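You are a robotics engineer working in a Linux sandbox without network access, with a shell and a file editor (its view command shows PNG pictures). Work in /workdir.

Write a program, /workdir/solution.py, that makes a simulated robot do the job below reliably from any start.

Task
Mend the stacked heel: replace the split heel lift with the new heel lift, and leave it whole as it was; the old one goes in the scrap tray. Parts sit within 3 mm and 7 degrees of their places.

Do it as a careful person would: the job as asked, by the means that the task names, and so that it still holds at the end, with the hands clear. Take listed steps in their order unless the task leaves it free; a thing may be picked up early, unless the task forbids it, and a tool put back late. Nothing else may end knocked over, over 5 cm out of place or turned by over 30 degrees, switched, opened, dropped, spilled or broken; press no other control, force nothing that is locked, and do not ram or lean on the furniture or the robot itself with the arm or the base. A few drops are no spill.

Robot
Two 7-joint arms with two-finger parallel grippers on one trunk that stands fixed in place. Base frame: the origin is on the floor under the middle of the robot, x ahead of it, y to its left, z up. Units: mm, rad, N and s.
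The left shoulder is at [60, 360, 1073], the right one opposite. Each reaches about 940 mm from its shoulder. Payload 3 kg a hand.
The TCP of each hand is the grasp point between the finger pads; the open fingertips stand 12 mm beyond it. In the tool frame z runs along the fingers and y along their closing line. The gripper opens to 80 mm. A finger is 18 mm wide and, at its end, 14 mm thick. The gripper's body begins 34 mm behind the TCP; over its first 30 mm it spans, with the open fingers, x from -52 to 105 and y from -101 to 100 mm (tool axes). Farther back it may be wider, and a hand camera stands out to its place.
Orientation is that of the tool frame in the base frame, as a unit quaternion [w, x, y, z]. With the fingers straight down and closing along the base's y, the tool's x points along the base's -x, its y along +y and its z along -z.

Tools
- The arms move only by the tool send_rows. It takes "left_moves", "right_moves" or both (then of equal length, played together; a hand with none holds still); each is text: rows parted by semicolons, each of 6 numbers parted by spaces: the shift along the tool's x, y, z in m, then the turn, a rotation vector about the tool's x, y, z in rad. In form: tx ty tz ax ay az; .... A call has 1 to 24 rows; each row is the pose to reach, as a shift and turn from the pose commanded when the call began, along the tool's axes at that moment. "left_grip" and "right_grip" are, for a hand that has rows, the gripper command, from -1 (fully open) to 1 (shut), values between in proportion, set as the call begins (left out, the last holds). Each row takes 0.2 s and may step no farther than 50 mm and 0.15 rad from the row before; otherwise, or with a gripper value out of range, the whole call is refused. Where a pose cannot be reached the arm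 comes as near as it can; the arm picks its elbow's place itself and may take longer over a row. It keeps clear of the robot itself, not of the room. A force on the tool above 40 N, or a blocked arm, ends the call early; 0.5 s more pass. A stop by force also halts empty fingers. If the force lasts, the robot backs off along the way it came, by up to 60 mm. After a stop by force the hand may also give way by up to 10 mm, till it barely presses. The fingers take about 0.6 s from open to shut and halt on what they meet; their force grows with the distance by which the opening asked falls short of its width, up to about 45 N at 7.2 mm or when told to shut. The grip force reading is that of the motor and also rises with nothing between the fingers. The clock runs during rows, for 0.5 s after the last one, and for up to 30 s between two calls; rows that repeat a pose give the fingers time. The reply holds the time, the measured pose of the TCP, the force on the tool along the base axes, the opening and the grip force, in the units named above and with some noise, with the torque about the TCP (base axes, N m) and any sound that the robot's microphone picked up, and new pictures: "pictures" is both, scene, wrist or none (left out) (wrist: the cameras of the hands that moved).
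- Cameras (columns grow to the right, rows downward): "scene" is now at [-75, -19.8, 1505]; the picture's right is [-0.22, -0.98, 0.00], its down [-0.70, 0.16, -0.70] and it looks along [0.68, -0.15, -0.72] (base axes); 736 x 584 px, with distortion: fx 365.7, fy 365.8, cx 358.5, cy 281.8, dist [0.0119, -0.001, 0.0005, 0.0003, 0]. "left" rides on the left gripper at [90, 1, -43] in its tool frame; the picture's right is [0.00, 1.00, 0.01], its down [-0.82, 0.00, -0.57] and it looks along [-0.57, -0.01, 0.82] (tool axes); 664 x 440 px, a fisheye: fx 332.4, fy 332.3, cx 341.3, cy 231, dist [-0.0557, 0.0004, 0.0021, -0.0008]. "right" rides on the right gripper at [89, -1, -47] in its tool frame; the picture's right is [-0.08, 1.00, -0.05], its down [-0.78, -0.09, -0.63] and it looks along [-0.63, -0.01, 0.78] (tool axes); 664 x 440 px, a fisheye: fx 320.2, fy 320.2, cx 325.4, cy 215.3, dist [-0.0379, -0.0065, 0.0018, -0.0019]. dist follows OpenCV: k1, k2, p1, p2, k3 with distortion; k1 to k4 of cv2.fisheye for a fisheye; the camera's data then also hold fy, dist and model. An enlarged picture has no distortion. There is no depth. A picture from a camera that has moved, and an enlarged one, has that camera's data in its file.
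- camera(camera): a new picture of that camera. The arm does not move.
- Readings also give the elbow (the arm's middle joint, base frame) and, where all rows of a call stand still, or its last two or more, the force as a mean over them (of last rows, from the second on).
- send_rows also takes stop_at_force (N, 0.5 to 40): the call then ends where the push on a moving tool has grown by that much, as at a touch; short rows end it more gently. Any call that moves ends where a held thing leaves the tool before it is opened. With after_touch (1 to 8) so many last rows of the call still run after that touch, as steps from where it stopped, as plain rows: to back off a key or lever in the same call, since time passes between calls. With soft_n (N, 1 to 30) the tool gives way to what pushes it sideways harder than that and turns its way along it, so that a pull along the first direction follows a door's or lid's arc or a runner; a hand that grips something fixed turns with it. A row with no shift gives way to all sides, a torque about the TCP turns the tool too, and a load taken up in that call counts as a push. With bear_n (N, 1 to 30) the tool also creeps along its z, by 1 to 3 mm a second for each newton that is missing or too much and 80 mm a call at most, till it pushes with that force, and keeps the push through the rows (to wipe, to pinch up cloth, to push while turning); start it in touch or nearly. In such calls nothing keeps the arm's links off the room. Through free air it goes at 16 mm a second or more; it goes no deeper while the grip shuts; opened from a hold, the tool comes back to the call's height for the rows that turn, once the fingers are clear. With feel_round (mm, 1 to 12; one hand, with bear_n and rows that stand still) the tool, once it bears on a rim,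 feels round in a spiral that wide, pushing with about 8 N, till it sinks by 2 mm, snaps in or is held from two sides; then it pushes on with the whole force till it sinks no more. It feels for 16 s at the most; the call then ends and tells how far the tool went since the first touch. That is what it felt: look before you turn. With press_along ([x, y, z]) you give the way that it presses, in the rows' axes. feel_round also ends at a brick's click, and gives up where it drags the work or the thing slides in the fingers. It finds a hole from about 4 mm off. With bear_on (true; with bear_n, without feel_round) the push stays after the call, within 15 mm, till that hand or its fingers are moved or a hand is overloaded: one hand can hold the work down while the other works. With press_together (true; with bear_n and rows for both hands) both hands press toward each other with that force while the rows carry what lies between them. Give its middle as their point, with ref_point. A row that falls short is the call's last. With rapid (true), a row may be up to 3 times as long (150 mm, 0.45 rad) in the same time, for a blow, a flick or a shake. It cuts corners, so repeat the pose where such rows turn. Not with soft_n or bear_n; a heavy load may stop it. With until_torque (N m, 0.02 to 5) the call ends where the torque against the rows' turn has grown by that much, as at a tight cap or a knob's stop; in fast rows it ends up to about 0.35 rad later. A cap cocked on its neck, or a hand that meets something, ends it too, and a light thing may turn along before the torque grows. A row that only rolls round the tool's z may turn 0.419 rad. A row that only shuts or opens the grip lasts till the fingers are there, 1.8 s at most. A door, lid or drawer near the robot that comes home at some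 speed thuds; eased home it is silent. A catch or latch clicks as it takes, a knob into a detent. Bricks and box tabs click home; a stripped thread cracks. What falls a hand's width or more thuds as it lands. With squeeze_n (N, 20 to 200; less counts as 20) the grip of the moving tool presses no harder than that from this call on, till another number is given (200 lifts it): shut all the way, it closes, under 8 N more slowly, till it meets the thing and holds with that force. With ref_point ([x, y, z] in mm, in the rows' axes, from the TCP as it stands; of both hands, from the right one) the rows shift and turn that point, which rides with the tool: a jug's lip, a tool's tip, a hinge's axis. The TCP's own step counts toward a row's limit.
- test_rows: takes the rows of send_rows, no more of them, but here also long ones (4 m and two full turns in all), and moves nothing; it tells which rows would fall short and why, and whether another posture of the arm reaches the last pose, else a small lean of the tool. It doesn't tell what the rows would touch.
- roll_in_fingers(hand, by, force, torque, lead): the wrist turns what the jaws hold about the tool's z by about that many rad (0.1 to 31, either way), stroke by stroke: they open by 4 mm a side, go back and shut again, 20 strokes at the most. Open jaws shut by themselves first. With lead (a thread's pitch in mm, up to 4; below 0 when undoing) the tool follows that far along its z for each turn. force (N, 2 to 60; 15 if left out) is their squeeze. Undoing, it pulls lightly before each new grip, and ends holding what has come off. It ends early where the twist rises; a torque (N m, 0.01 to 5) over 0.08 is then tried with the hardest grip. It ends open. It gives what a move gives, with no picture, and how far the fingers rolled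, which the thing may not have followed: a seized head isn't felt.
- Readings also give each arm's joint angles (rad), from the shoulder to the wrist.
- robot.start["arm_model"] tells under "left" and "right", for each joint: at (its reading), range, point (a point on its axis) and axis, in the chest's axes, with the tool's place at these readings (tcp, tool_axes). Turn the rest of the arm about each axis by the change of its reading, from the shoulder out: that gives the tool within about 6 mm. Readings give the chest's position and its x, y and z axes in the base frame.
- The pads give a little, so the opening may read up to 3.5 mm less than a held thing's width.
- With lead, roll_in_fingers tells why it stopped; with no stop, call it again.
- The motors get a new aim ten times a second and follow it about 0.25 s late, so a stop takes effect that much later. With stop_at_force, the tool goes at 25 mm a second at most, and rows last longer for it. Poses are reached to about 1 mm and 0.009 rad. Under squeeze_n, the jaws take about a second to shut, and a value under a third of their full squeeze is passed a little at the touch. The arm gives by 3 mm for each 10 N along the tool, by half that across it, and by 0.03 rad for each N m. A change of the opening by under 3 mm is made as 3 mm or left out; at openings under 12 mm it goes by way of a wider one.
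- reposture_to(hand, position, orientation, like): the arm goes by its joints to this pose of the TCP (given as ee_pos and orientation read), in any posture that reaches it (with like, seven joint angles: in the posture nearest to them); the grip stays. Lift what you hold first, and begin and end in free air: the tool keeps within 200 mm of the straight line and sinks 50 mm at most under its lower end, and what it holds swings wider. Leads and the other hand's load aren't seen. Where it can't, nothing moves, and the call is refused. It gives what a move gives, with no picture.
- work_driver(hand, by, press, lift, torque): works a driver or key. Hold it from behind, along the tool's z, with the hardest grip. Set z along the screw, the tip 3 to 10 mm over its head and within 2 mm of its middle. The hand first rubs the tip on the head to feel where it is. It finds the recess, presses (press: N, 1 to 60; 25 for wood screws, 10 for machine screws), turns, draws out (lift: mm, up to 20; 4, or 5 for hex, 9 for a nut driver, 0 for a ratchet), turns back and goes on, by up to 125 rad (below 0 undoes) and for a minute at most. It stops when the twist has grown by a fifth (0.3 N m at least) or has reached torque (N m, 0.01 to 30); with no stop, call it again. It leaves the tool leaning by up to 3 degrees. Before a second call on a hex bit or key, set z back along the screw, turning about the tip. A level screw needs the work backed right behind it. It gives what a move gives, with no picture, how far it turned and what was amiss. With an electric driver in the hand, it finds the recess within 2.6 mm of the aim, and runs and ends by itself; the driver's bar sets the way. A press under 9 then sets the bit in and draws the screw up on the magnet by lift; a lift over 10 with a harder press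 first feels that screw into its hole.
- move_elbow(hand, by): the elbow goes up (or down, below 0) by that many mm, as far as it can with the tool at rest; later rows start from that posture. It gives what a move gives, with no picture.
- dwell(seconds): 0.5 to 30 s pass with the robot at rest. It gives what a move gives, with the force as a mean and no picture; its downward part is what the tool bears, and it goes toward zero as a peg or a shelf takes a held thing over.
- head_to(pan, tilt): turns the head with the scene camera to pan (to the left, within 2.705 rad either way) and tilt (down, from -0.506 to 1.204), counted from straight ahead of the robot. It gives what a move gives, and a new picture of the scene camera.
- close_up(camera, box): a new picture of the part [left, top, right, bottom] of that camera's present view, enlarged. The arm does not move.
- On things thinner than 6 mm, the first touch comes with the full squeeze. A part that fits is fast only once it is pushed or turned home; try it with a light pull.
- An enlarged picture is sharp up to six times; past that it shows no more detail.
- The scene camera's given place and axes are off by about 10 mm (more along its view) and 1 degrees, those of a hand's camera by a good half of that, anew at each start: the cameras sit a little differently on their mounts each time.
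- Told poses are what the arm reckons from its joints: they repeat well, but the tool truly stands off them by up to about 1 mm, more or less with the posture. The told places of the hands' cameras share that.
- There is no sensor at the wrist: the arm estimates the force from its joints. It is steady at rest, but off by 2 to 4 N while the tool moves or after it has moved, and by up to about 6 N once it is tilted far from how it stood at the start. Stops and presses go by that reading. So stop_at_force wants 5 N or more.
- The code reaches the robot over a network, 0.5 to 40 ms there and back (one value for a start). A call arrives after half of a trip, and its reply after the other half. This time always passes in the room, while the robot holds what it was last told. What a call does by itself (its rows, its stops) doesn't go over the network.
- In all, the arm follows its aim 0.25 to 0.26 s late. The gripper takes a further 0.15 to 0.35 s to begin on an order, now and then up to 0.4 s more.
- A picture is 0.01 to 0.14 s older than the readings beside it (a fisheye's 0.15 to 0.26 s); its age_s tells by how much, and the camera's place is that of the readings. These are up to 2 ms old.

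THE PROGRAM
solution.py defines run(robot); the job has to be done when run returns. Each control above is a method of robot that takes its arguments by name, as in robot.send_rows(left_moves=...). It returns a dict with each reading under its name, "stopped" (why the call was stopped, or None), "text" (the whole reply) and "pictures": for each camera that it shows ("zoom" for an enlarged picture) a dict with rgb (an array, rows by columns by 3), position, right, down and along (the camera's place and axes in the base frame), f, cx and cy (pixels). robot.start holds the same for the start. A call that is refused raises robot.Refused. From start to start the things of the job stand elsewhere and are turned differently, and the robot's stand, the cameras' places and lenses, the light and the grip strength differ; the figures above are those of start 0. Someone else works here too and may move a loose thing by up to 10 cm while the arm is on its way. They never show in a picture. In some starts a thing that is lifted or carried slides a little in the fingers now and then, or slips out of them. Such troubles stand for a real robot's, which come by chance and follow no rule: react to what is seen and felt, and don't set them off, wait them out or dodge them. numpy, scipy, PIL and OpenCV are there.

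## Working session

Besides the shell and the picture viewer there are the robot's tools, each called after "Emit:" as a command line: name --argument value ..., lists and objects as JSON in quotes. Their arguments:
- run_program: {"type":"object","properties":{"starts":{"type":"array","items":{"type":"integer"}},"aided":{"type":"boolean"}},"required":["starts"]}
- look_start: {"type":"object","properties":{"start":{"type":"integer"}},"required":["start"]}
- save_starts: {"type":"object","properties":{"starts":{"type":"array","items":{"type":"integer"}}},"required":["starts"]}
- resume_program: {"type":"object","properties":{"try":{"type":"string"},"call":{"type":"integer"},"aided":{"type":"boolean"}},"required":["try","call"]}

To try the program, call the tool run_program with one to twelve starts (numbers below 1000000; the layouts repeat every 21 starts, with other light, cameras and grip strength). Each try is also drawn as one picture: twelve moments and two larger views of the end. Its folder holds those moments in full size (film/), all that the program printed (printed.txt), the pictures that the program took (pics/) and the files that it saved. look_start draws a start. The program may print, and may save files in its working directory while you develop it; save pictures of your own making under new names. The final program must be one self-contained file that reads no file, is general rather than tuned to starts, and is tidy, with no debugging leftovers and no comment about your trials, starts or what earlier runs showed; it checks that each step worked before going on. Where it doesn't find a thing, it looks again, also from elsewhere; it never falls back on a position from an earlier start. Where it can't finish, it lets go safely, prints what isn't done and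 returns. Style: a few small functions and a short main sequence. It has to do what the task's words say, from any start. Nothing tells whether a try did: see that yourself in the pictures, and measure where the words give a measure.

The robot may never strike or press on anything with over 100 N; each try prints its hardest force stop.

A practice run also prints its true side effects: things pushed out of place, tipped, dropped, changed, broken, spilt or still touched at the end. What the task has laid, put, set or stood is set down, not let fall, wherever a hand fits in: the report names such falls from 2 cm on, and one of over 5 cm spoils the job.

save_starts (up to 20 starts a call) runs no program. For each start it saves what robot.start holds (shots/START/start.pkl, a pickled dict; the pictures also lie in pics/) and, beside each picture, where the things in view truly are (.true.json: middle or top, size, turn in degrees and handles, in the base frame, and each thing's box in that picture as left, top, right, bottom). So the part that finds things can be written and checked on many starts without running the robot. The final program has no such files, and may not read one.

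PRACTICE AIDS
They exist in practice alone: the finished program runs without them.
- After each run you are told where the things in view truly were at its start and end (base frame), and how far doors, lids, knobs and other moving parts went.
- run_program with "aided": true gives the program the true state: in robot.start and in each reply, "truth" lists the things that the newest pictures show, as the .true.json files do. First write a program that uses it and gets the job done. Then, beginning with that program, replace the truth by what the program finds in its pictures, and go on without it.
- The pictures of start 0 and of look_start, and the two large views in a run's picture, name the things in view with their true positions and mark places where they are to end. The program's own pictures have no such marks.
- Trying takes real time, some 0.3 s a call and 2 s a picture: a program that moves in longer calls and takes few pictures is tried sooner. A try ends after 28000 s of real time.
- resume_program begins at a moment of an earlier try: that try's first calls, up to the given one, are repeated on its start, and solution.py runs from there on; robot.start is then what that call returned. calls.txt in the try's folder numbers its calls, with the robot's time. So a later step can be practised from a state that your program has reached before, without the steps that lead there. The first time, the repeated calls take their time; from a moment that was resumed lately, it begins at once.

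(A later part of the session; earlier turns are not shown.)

```bash
cd /workdir && ls runs/006_start0 && cat runs/006_start0/log.txt | cut -c1-260 | head -80
```

```text
calls.txt
film
film.png
log.pkl
log.txt
pics
printed.txt
solution.py
# left 3.5 [432.8 434.3 1103.0 | 11.3 0.0 0.0] -> [432.9 434.1 1103.8 | 11.3 0.1 0.1] [2.0, 0.8, -0.5] 80.0 0.2  
# spot (np.int64(368), np.int64(235)) 0.83 [716.0 -240.6 878.5 | -88.4 0.0 0.0] 0.765625
# right 11.1 [703.4 -171.7 978.5 | 10.3 0.0 0.0] -> [703.6 -172.1 978.5 | 10.3 -0.1 -0.1] [-0.7, 0.0, 0.7] 80.0 0.0  
# circle 0.85 [715.9 -253.1 889.5 | -88.9 0.0 0.0]
# right 17.3 [715.9 -253.1 968.5 | 83.7 0.0 0.0] -> [716.2 -253.8 968.6 | 83.7 -0.1 -0.1] [-1.4, 0.8, 0.4] 80.0 0.1  
# circle 0.97 [724.9 -257.9 889.1 | -89.0 0.0 0.0]
# right 21.2 [735.5 -327.1 1048.5 | 8.7 0.0 0.0] -> [735.2 -327.8 1048.8 | 8.8 -0.2 0.1] [-1.4, 0.7, 1.2] 80.0 0.1  
# circle 0.93 [713.2 -254.8 888.7 | -88.7 0.0 0.0]
# right 24.0 [713.2 -254.8 938.5 | 9.1 0.0 0.0] -> [713.0 -254.5 938.7 | 8.9 -0.2 0.1] [-1.5, -0.3, 0.8] 80.0 0.0  
# circle 0.95 [714.1 -252.8 887.8 | -88.7 0.0 0.0]
# right 27.0 [714.1 -252.8 1008.5 | -36.5 0.0 0.0] -> [713.8 -253.4 1009.1 | -36.4 -0.1 0.3] [-0.7, -0.6, -1.1] 80.0 0.1  
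# circle 0.89 [713.1 -246.7 889.0 | -88.7 0.0 0.0]
# right 30.0 [713.1 -246.7 938.5 | -70.4 0.0 0.0] -> [712.9 -246.8 938.6 | -70.6 0.0 0.3] [-1.6, -0.1, 1.7] 80.0 0.0  
# circle 0.78 [716.5 -241.7 889.1 | -88.6 0.0 0.0]
# calib None [-2.34200e+00 -7.85760e+01  1.12628e+02  5.00000e-03 -4.00000e-03
  2.00000e-02] [722.6 -248.8 751.5 | -89.9 0.0 0.0] 1.07
# right 33.1 [722.6 -248.8 811.5 | -89.9 0.0 0.0] -> [724.8 -249.5 838.8 | -89.4 -0.4 0.7] [-2.3, 0.5, 5.9] 80.0 0.0 stopped in row 5 (right hand): the force on the tool passed its limit at 139 N (the readings are from after the stop); the commanded pose is no
Not done: the right hand did not arrive (stopped in row 5 (right hand): the force on the tool passed its limit at 139 N (the readings are from after the stop); the commanded pose is now the measured one)
# right 35.5 [724.8 -249.5 1023.0 | -89.4 -0.4 0.7] -> [724.5 -250.0 1022.2 | -89.2 -0.2 0.9] [-1.1, -1.1, 1.1] 80.0 0.1  
# right 38.5 [432.8 -433.9 1103.0 | -11.3 0.0 0.0] -> [433.3 -435.8 1100.4 | -10.8 0.0 0.3] [-2.1, 0.3, -0.4] 80.0 0.1  
```

```bash
cd /workdir && cat p1.py
```

```text
"""Mend a stacked heel: unstack it down to the split lift, scrap that one, and restack with the new lift.

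Poses are 4 x 4 matrices in the base frame (mm). A layer's frame lies on its narrow face, midway between
its two holes, with x toward the flat breast and z out of that face.
"""
from dataclasses import dataclass
from functools import cached_property

import cv2
import numpy as np
from numpy.linalg import inv, norm
from scipy import ndimage
from scipy.optimize import least_squares
from scipy.spatial.transform import Rotation

# ---------------------------------------------------------------- geometry

THICK = 10.0
BREAST = 26.0
HOLE_X = 11.0
TIP_LEVEL = 4
HEEL_HEIGHT = 155.0
PINS_BELOW_TOP = 2.0
REST_HEIGHT = 14.0
TRAY = np.array([125.0, 105.0, 26.0])
TRAY_FLOOR = 4.0
FINGERTIP = 12.0
UP = np.array([0.0, 0.0, 1.0])


def pose(xyz=(0, 0, 0), yaw=0.0, pitch=0.0, roll=0.0):
    out = np.eye(4)
    out[:3, :3] = Rotation.from_euler("ZYX", [yaw, pitch, roll]).as_matrix()
    out[:3, 3] = xyz
    return out


def twist(steps):
    """Poses from shifts and rotation vectors (... x 6)."""
    steps = np.array(steps, float)
    out = np.tile(np.eye(4), steps.shape[:-1] + (1, 1))
    out[..., :3, :3] = Rotation.from_rotvec(steps[..., 3:]).as_matrix()
    out[..., :3, 3] = steps[..., :3]
    return out


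def untwist(frame):
    return np.r_[frame[:3, 3], Rotation.from_matrix(frame[:3, :3]).as_rotvec()]


def apply(frame, points):
    return points @ np.swapaxes(frame[..., :3, :3], -1, -2) + frame[..., None, :3, 3]


def yaw_of(frame):
    return np.arctan2(frame[1, 0], frame[0, 0])


def tilt_of(frame):
    return np.arccos(np.clip(frame[2, 2], -1, 1))


def raised(frame, height):
    return pose(height * UP) @ frame


def close(first, second, shift, turn):
    step = untwist(inv(first) @ second)
    return norm(step[:3]) < shift and norm(step[3:]) < turn


def wrap(angle):
    return (angle + np.pi) % (2 * np.pi) - np.pi


def grid(*axes):
    return np.stack(np.meshgrid(*axes, indexing="ij"), -1).reshape(-1, len(axes)).astype(float)


def span(reach, step):
    return np.arange(-round(reach / step), round(reach / step) + 1) * step


# ---------------------------------------------------------------- edge models
# A model is an array of edge samples: point, tangent, and the normals of the two faces that meet there.

def edge(points, tangents, first, second):
    return np.stack(np.broadcast_arrays(points, tangents, first, second), 1).astype(float)


def width(level):
    return 58.0 - 2.6 * level


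def outline(level, z, face=None):
    """The heel's D-shaped section at this level."""
    radius = width(level) / 2
    centre = BREAST - (59.0 - 2.0 * level) + radius
    angles = np.radians(np.linspace(94, 266, 26))
    normals = [(np.cos(a), np.sin(a), 0) for a in angles]
    points = [(centre + (radius - 0.1) * x, (radius - 0.1) * y, z) for x, y, _ in normals]
    for side in (-1, 1):
        points += [(x, side * radius, z) for x in np.linspace(centre + 1, BREAST - 1.5, 10)]
        normals += [(0, side, 0)] * 10
    points += [(BREAST, y, z) for y in np.linspace(1.5 - radius, radius - 1.5, 18)]
    normals = np.array(normals + [(1, 0, 0)] * 18, float)
    wall = normals + np.outer(np.interp(normals[:, 0], [-1, 0, 1], [0.2, 0.13, 0]), UP)
    return edge(np.array(points), np.cross(UP, normals), wall, wall if face is None else face)


def holes(z, face):
    angles = np.linspace(0, 2 * np.pi, 12, endpoint=False)
    rays = np.c_[np.cos(angles), np.sin(angles), 0 * angles]
    return np.concatenate([edge(radius * rays + (x, 0, z) - depth * face, np.cross(UP, rays), face, face)
                           for x in (-HOLE_X, HOLE_X) for radius, depth in ((3.8, 0), (2.8, 1))])


def ribs():
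    halves = [18.5] * 5 + [16.5, 12.0]
    points = [(BREAST - 7 - 6 * k + side, half * part, 0.4)
              for k, half in enumerate(halves) for side in (-1, 1) for part in (-0.8, 0, 0.8)]
    ends = [(BREAST - 7 - 6 * k, half * side, 0.4) for k, half in enumerate(halves) for side in (-1, 1)]
    return np.concatenate([edge(np.array(points), (0, 1, 0), UP, UP), edge(np.array(ends), (1, 0, 0), UP, UP)])


def layer_model(level):
    marks = [ribs()] if level == TIP_LEVEL else [holes(0, UP), outline(level + 0.4, -THICK / 2)]
    return np.concatenate([outline(level + 1, 0, UP), outline(level, -THICK, -UP), holes(-THICK, -UP), *marks])


def stack_model(top):
    """The heel up to the layer `top`, in that layer's frame."""
    seams = [outline(level - 0.2 * (level % 1), THICK * (level - top - 1)) for level in np.arange(0.5, top, 0.5)]
    return np.concatenate([layer_model(top), *seams])


def tray_model():
    rims = []
    for x, y in (TRAY[:2] / 2, TRAY[:2] / 2 - 3):
        rims += [edge(grid(span(x - 10, 5), (-y, y), [0]), (1, 0, 0), UP, UP),
                 edge(grid((-x, x), span(y - 10, 5), [0]), (0, 1, 0), UP, UP)]
    return np.concatenate(rims)


def visible(model, place, view):
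    sight = (inv(place) @ view.camera)[:3, 3] - model[:, 0]
    facing = np.einsum("nkj,nj->nk", model[:, 2:], sight) / norm(sight, axis=1)[:, None]
    return model[facing.max(1) > 0.12]


# ---------------------------------------------------------------- pictures

DARK = 20.0


class View:
    """A picture with its camera; `fix` takes the told pose of the camera to the calibrated one."""

    def __init__(self, picture, fix=np.eye(4)):
        self.picture = picture
        self.told = pose(picture["position"])
        axes = np.column_stack([picture[k] for k in ("right", "down", "along")])
        self.told[:3, :3] = Rotation.from_matrix(axes).as_matrix()
        self.camera = self.told @ fix
        self.size = np.array(picture["rgb"].shape[1::-1])

    @cached_property
    def tone(self):
        return np.log(cv2.GaussianBlur(np.asarray(self.picture["rgb"], np.float32), (0, 0), 0.7) + DARK)

    def project(self, points, camera=None):
        x, y, z = np.moveaxis(apply(inv(self.camera if camera is None else camera), points), -1, 0)
        lens, k = self.picture, self.picture.get("dist")
        if lens.get("model") == "fisheye":
            radius = np.hypot(x, y) + 1e-9
            angle = np.arctan2(radius, z)
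            scale = angle * np.polyval([*k[::-1], 1], np.minimum(angle, 1.3) ** 2) / radius
            x, y = x * scale, y * scale
        else:
            x, y = x / np.maximum(z, 1), y / np.maximum(z, 1)
        return np.stack([lens["f"] * x + lens["cx"], lens.get("fy", lens["f"]) * y + lens["cy"]], -1)

    def ray(self, pixel):
        lens = self.picture
        offset = np.subtract(pixel, (lens["cx"], lens["cy"])) / (lens["f"], lens.get("fy", lens["f"]))
        return self.camera[:3, :3] @ (*offset, 1)

    def pixels_per_mm(self, point):
        return self.picture["f"] / max(apply(inv(self.camera), point[None])[0, 2], 1)

    def inside(self, pixels):
        return ((pixels >= 2) & (pixels <= self.size - 3)).all(-1)

    def tones_at(self, points):
        return sample(self.tone, self.project(points))

    def warmth_at(self, points):
        """Red against blue, from -1 to 1, whatever the brightness."""
        rgb = np.exp(self.tones_at(points)) - DARK
        return (rgb[:, 0] - rgb[:, 2]) / (rgb.sum(1) + 3)

    def from_above(self, centre, reach, step):
        """The picture redrawn as a map of the level plane through `centre`."""
        ticks = span(reach, step)
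        points = centre + np.stack([*np.meshgrid(ticks, -ticks), np.zeros((len(ticks),) * 2)], -1)
        pixels = self.project(points)
        rgb = np.asarray(self.picture["rgb"], np.float32)
        rgb = cv2.GaussianBlur(rgb, (0, 0), np.clip(0.4 * step * self.pixels_per_mm(centre), 0.3, 5))
        x, y, height = (self.camera[:3, 3] - points[0, 0]) / step
        return View(dict(rgb=sample(rgb, pixels) * self.inside(pixels)[..., None], position=self.camera[:3, 3],
                         right=(1, 0, 0), down=(0, -1, 0), along=-UP, f=height, cx=x, cy=-y)), points

    def edge_field(self, blur):
        """Each pixel's edge direction, as a doubled angle whose length levels off at 1."""
        gx, gy = (cv2.Sobel(self.tone, -1, *order, scale=1 / 8) for order in ((1, 0), (0, 1)))
        tensor = np.dstack([(gy * gy - gx * gx).sum(2), -2 * (gx * gy).sum(2), (gx * gx + gy * gy).sum(2)])
        tensor = cv2.GaussianBlur(tensor, (0, 0), blur)
        strength = tensor[..., 2:]
        return tensor[..., :2] / (strength + 2 * np.percentile(strength[strength > 1e-9], 30) + 4e-5 / blur)


def sample(image, pixels):
    flat = np.clip(pixels, -9, 9999).astype(np.float32).reshape(-1, pixels.shape[-2], 2)
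    parts = [cv2.remap(image, flat[k:k + 30000], None, cv2.INTER_LINEAR, borderMode=cv2.BORDER_REPLICATE)
             for k in range(0, len(flat), 30000)]
    return np.concatenate(parts).reshape(pixels.shape[:-1] + image.shape[2:])


# ---------------------------------------------------------------- fitting models to pictures

def drawn(view, model, places):
    """Pixels and unit directions of a model's edges."""
    pixels = view.project(apply(places, model[:, 0]))
    along = view.project(apply(places, model[:, 0] + 0.1 * model[:, 1])) - pixels
    return pixels, along / (norm(along, axis=-1, keepdims=True) + 1e-12)


def doubled(directions):
    x, y = np.moveaxis(directions, -1, 0)
    return np.stack([x * x - y * y, 2 * x * y], -1)


def candidates(view, model, centre, reach, count, step=1.5):
    """The best (score, pose) matches of a model's upper face on the level plane through `centre`."""
    face = model[model[:, 3, 2] == 1]
    half = int(norm(face[:, 0], axis=1).max() / step) + 2
    plan, points = view.from_above(centre, reach + half * step, step)
    field = plan.edge_field(0.8).astype(np.float32)
    yaws, scores = np.radians(np.arange(0, 360, 5)), []
    for yaw in yaws:
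        turned = face[:, :2] @ pose(yaw=yaw)[:2, :3].T * (1, -1)
        columns, rows = np.rint(turned[:, 0] / step + half).astype(int).T
        template = np.zeros((2 * half + 1, 2 * half + 1, 2), np.float32)
        np.add.at(template, (rows, columns), doubled(turned[:, 1]) / len(face))
        scores.append(cv2.matchTemplate(field, template, cv2.TM_CCORR))
    best, turn = np.max(scores, 0), np.argmax(scores, 0)
    peaks = sorted(zip(*np.nonzero(best == ndimage.maximum_filter(best, int(20 / step)))), key=lambda p: -best[p])
    return [(best[r, c], pose(points[r + half, c + half], yaws[turn[r, c]])) for r, c in peaks[:count]]


def best_places(view, model, places, blur, count=1):
    """Distinct ones of these similar poses at which the model's edges agree best with the picture."""
    middle = places[len(places) // 2]
    model = visible(model, middle, view)
    field = view.edge_field(max(blur * view.pixels_per_mm(middle[:3, 3]), 0.8))
    scores = []
    for batch in np.array_split(places, len(places) // 2000 + 1):
        pixels, along = drawn(view, model, batch)
        scores.append(((sample(field, pixels) * doubled(along)).sum(-1) * view.inside(pixels)).mean(-1))
    ranked, best = places[np.argsort(-np.concatenate(scores))], []
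    while len(ranked) and len(best) < count:
        best.append(ranked[0])
        marks = apply(ranked, model[::12, 0])
        ranked = ranked[norm(marks - marks[0], axis=-1).max(1) > 4 * blur]
    return best


def edge_matches(view, model, place, reach):
    """For each visible model point: the picture's edge next to it, the normal there (mm per pixel), the gap in mm."""
    model = visible(model, place, view)
    pixels, along = drawn(view, model, place)
    across = along[:, ::-1] * (1, -1)
    scale = view.pixels_per_mm(place[:3, 3])
    ticks = span(max(reach * scale, 1.5) + 3, 0.5)
    probes = pixels[:, None] + ticks[:, None] * across[:, None]
    profile = np.mean([sample(view.tone, probes + side * scale * along[:, None]) for side in span(0.5, 0.25)], 0)
    slope = np.sqrt(ndimage.gaussian_filter1d((np.gradient(profile, 0.5, axis=1) ** 2).sum(-1), 0.45 * scale, axis=1))
    before, middle, after = slope[:, :-2], slope[:, 1:-1], slope[:, 2:]
    peak = (middle > before) & (middle >= after) & (middle > 0.004 + 1.5 * np.percentile(slope, 20))
    merit = peak * np.sqrt(middle) * np.exp(-0.5 * (ticks[1:-1] / max(0.6 * reach * scale, 1)) ** 2)
    at = np.arange(len(model)), merit.argmax(1)
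    bend = np.minimum(before[at] - 2 * middle[at] + after[at], -1e-9)
    gap = ticks[1:-1][at[1]] + 0.25 * (before[at] - after[at]) / bend
    gap[~(peak[at] & view.inside(pixels))] = np.nan
    return model[:, 0], pixels + gap[:, None] * across, across / scale, gap / scale


def misfit(view, matches, place, camera=None):
    points, pixels, normals, gaps = matches
    return ((view.project(apply(place, points), camera) - pixels) * normals).sum(1)[np.isfinite(gaps)]


def support(view, model, place):
    """The share of the model's visible edges that the picture bears out."""
    gaps = edge_matches(view, model, place, 0.5)[3]
    return np.mean(np.abs(gaps) < max(0.3, 0.8 / view.pixels_per_mm(place[:3, 3])))


def refine(view, model, place, free=(0, 1, 2, 5)):
    """Fit the pose along these of its own six axes."""
    axes = np.eye(6)[list(free)] * (1, 1, 1, 0.03, 0.03, 0.03)
    for reach in (2.0, 1.4, 1.0, 0.7, 0.5):
        matches = edge_matches(view, model, place, reach)
        step = least_squares(lambda x: np.r_[misfit(view, matches, place @ twist(x @ axes)), 0.01 * x],
                             np.zeros(len(free)), loss="cauchy", f_scale=reach / 4, max_nfev=12).x
        place = place @ twist(step @ axes)
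    return place


def best_fit(view, model, guesses, free=(0, 1, 2, 5)):
    """(support, pose) of the best refined guess."""
    places = [refine(view, model, guess, free) for guess in guesses]
    return max(((support(view, model, place), place) for place in places), key=lambda fit: fit[0])


def fit_flat(view, model, centres, reach):
    """(support, pose) of a model that lies level near one of these points."""
    found = sorted((c for centre in centres for c in candidates(view, model, centre, reach, 1, 1.0)),
                   key=lambda c: -c[0])
    return best_fit(view, model, [place @ pose((x, 0, 0)) for _, place in found[:3] for x in (0, -6, 6)])


def fit_camera(views, places, model, height=None):
    """The camera's correction and the thing's pose that reconcile several views of one level thing."""
    def unpack(x):
        return twist(x[:6] * (1, 1, 1, 0.01, 0.01, 0.01)), places[0] @ pose(x[6:9], 0.01 * x[9])

    def anchor(x):
        return np.r_[0.02 * x[:6], 0 if height is None else 30 * (unpack(x)[1][2, 3] - height)]

    def pose_errors(x):
        fix, place = unpack(x)
        errors = [untwist(inv(place) @ v.told @ fix @ inv(v.camera) @ p) for v, p in zip(views, places)]
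        return np.r_[(np.array(errors) * (1, 1, 1, 10, 10, 50)).ravel(), anchor(x)]

    def edge_errors(x):
        fix, place = unpack(x)
        return np.concatenate([*(misfit(v, m, place, v.told @ fix) for v, m in zip(views, matches)), anchor(x)])

    matches = [edge_matches(v, model, refine(v, model, p, range(6)), 0.5) for v, p in zip(views, places)]
    x = least_squares(pose_errors, np.zeros(10), loss="soft_l1").x
    x = least_squares(edge_errors, x, loss="soft_l1").x
    return *unpack(x), np.abs(pose_errors(x)[:-7]).max()


def cracked_level(view, heel):
    """The lift whose side is crossed by the darkest upright marks."""
    marks = []
    for level in range(TIP_LEVEL):
        dips = []
        for at in (level + 0.25, level + 0.75):
            side = np.sign((inv(heel) @ view.camera)[1, 3]) * width(at) / 2
            line = grid(np.arange(-9, BREAST - 2, 0.2), [side], [THICK * (at - TIP_LEVEL - 1)])
            light = view.tones_at(apply(heel, line)).mean(1)
            dips.append((ndimage.median_filter(light, 41, mode="nearest") - light).max())
        marks.append(min(dips))
    print("# marks", np.round(marks, 2))
    return int(np.argmax(marks)) if max(marks) > 0.15 else None
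```

```bash
cd /workdir && cat p2.py
```

```text
# ---------------------------------------------------------------- the bench

HAND_BODY = np.concatenate([grid((-35, -10, 20, 52), np.linspace(-105, 105, 11), (34, 70, 110)),
                            grid((-108, -85, -60), (-25, 0, 25), (34, 70, 110))])
FINGERS = grid((-10, 10), (-56, -38, 38, 56), (-FINGERTIP, 5, 20))


class Bench:
    """A map of the bench top: where it is bare, where it ends, and which space over it was seen empty."""
    STEP, REACH = 2.5, 700

    def __init__(self, centre):
        self.centre, self.height = centre, centre[2]
        self.sights, self.bare, self.lines, self.front = [], False, 0, None

    def add(self, view, hand, loaded):
        plan, self.points = view.from_above(self.centre, self.REACH, self.STEP)
        rays = self.points - view.camera[:3, 3]
        limit = apply(hand, np.array([[-45.0 if loaded else -16.0, 0, -16]]))[0] - view.camera[:3, 3]
        seen = (rays @ np.cross(hand[:3, 1], limit) > 0) & (norm(rays, axis=2) < -1.6 * rays[..., 2])
        seen &= ndimage.minimum_filter(plan.picture["rgb"].max(2), 5) > 0
        light = plan.tone.mean(2)
        rough = cv2.morphologyEx(plan.tone, cv2.MORPH_GRADIENT, np.ones((3, 3))).max(2)
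        even = seen & (rough < 0.06)
        shade = plan.tone - np.median(plan.tone[even & (light >= np.percentile(light[even], 60))], 0)
        plain = seen & (rough < 0.13) & (np.ptp(shade, axis=2) < 0.15) & (shade.mean(2) > -0.6)
        labels = ndimage.label(ndimage.binary_opening(plain, iterations=3))[0]
        bare = (labels > 0) & (np.bincount(labels.ravel())[labels] * self.STEP ** 2 > 20000)
        self.bare = np.where(seen, bare, self.bare)
        self.lines |= cv2.Canny(np.uint8(60 * (light - np.log(DARK))), 25, 50) * seen
        self.sights.append((plan, bare.astype(np.float32)))

    def find_front(self):
        """The front edge is the longest straight line that runs between the shoe and the robot."""
        found = cv2.HoughLines(self.lines, 1, np.radians(0.25), 50)
        for distance, angle in [] if found is None else found.reshape(-1, 2):
            normal = np.array([np.cos(angle), -np.sin(angle), 0])
            offset = normal @ self.points[0, 0] + distance * self.STEP
            normal, offset = normal * np.sign(offset), abs(offset)
            if normal @ self.centre - offset > 90 and normal @ self.centre > 0.7 * norm(self.centre[:2]):
                self.front = normal, offset
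                return True
        return False

    def depth(self, points):
        """How far behind the front edge."""
        return points @ self.front[0] - self.front[1]

    def room(self):
        """For each map point, the distance to the nearest thing or edge."""
        return ndimage.distance_transform_edt(self.bare & (self.depth(self.points) > 0)) * self.STEP

    def room_at(self, point):
        return sample(self.room(), self.sights[0][0].project(np.array([[*point[:2], self.height]])))[0]

    def crowding(self, hands):
        """For each hand pose, how many points of the hand's body lie in space that was not seen empty."""
        points = apply(np.array(hands), HAND_BODY)
        empty = self.depth(points) < 10
        for plan, bare in self.sights:
            empty |= sample(bare, plan.project(points)) > 0.5
        return (~empty).sum(-1) + 1000 * (points[..., 2] < self.height + 10).any(-1)


# ---------------------------------------------------------------- an arm

class Miss(Exception):
    """A step did not work; it may be tried again."""


TOOL_TO_HAND = pose(pitch=np.pi)
STRETCH = 683.0


class Arm:
    """One arm with its camera. The hand's frame is the tool's, turned over: z up the wrist, x away from the camera."""

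    def __init__(self, robot, side):
        self.robot, self.side, self.reply = robot, side, robot.start
        self.shoulder = np.add(robot.start["chest position"], robot.start["arm_model"][side]["point"][0])
        self.mid_turn = np.pi / 4 if side == "right" else -np.pi / 4
        self.aim = self.hand
        self.lens = View(robot.start["pictures"][side])
        self.mount = inv(self.hand) @ self.lens.told
        self.fix, self.calibrated, self.shut = np.eye(4), False, False

    @property
    def hand(self):
        tool = pose(self.reply[f"{self.side}_ee_pos"])
        tool[:3, :3] = Rotation.from_quat(np.roll(self.reply[f"{self.side}_orientation"], -1)).as_matrix()
        return tool @ TOOL_TO_HAND

    @property
    def opening(self):
        return self.reply[f"{self.side}_grip_width"]

    @property
    def loaded(self):
        return self.shut and self.opening > 5 and self.reply[f"{self.side}_grip_force"] > 5

    def bearing(self, point):
        return np.arctan2(point[1] - self.shoulder[1], point[0] - self.shoulder[0])

    def polar(self, bearing, radius, z, pitch=0.0):
        return pose((*self.shoulder[:2], z), bearing) @ pose((radius, 0, 0), pitch=pitch)

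    def slack(self, hand):
        """How much farther the arm could stretch at this pose; below 0 where it, or the wrist's turn, falls short."""
        flange = (hand[:3, 3] - self.shoulder) @ hand[:3, :3] + 207 * UP
        if abs(wrap(-np.arctan2(flange[1], flange[0]) - self.mid_turn)) > 2.8:
            return -1.0
        return STRETCH - np.hypot(norm(flange[:2]) - 88, flange[2])

    def path(self, goal, step):
        """Poses along a straight line, the wrist turning the way that its stops allow."""
        ends = []
        for hand in (self.aim, goal):
            yaw, pitch, roll = Rotation.from_matrix(hand[:3, :3]).as_euler("ZYX")
            middle = self.bearing(hand[:3, 3]) + self.mid_turn
            ends.append(np.r_[hand[:3, 3], middle + wrap(yaw - middle), pitch, roll])
        change = ends[1] - ends[0]
        count = int(max(norm(change[:3]) / step, np.abs(change[3:]).sum() / 0.14)) + 1
        return [pose(row[:3], *row[3:]) for row in np.linspace(*ends, count + 1)[1:]]

    def send(self, hands, **options):
        rows = [untwist(TOOL_TO_HAND @ inv(self.aim) @ hand @ TOOL_TO_HAND) / (1e3, 1e3, 1e3, 1, 1, 1) for hand in hands]
        options[f"{self.side}_moves"] = "; ".join(" ".join(f"{value:.5f}" for value in row) for row in rows)
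        self.reply = self.robot.send_rows(**options)
        arrived = not self.reply["stopped"] and close(self.hand, hands[-1], 4, 0.04)
        print("#", self.side, self.reply["t"], show(hands[-1]), "->", show(self.hand), self.reply[f"{self.side}_force"], self.opening, self.reply[f"{self.side}_grip_force"], self.reply["stopped"] or "", self.reply.get("sound", ""))
        self.aim = self.hand if self.reply["stopped"] else hands[-1]
        return arrived

    def go(self, goal, step=35.0, **options):
        """Move in a straight line; False if the hand was stopped on the way."""
        hands = self.path(goal, step) + [goal]
        return all(self.send(part, **options) for part in np.array_split(hands, len(hands) // 22 + 1))

    def move(self, goal, step=35.0, **options):
        if not self.go(goal, step, **options):
            raise Miss(f"the {self.side} hand did not arrive ({self.reply['stopped'] or 'out of reach'})")

    def rise(self, z):
        if self.aim[2, 3] < z - 1:
            self.move(raised(self.aim, z - self.aim[2, 3]), 25)

    def travel(self, goal, clear_z):
        """Up, across at a clear height, and down with a feel for anything in the way."""
        self.rise(clear_z)
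        self.move(raised(goal, max(clear_z - goal[2, 3], 0)))
        if goal[2, 3] < clear_z:
            self.move(goal, 10, stop_at_force=12)

    def feel(self, goal, force):
        """Creep toward the goal until the hand is pushed back; gives how far above the goal it stands."""
        self.go(goal, 1.5, stop_at_force=force)
        return self.hand[2, 3] - goal[2, 3]

    def jaws(self, opening):
        self.shut = opening == 0
        self.send([self.aim] * 4, **{f"{self.side}_grip": 1 - opening / 40})

    def look(self):
        return View(self.robot.camera(camera=self.side)["pictures"][self.side], self.fix)

    def look_at(self, point, radius):
        camera = self.hand @ self.mount @ self.fix
        pixel = self.lens.project(point[None], camera)[0]
        half = radius * self.lens.picture["f"] / norm(point - camera[:3, 3])
        return View(enlarge(self.robot, self.side, self.lens, pixel, half), self.fix)


def enlarge(robot, camera, view, pixel, half):
    half = min(half, view.size.min() / 2)
    pixel = np.clip(pixel, half, view.size - half)
    return robot.close_up(camera=camera, box=[int(v) for v in (*(pixel - half), *(pixel + half))])["pictures"]["zoom"]
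```

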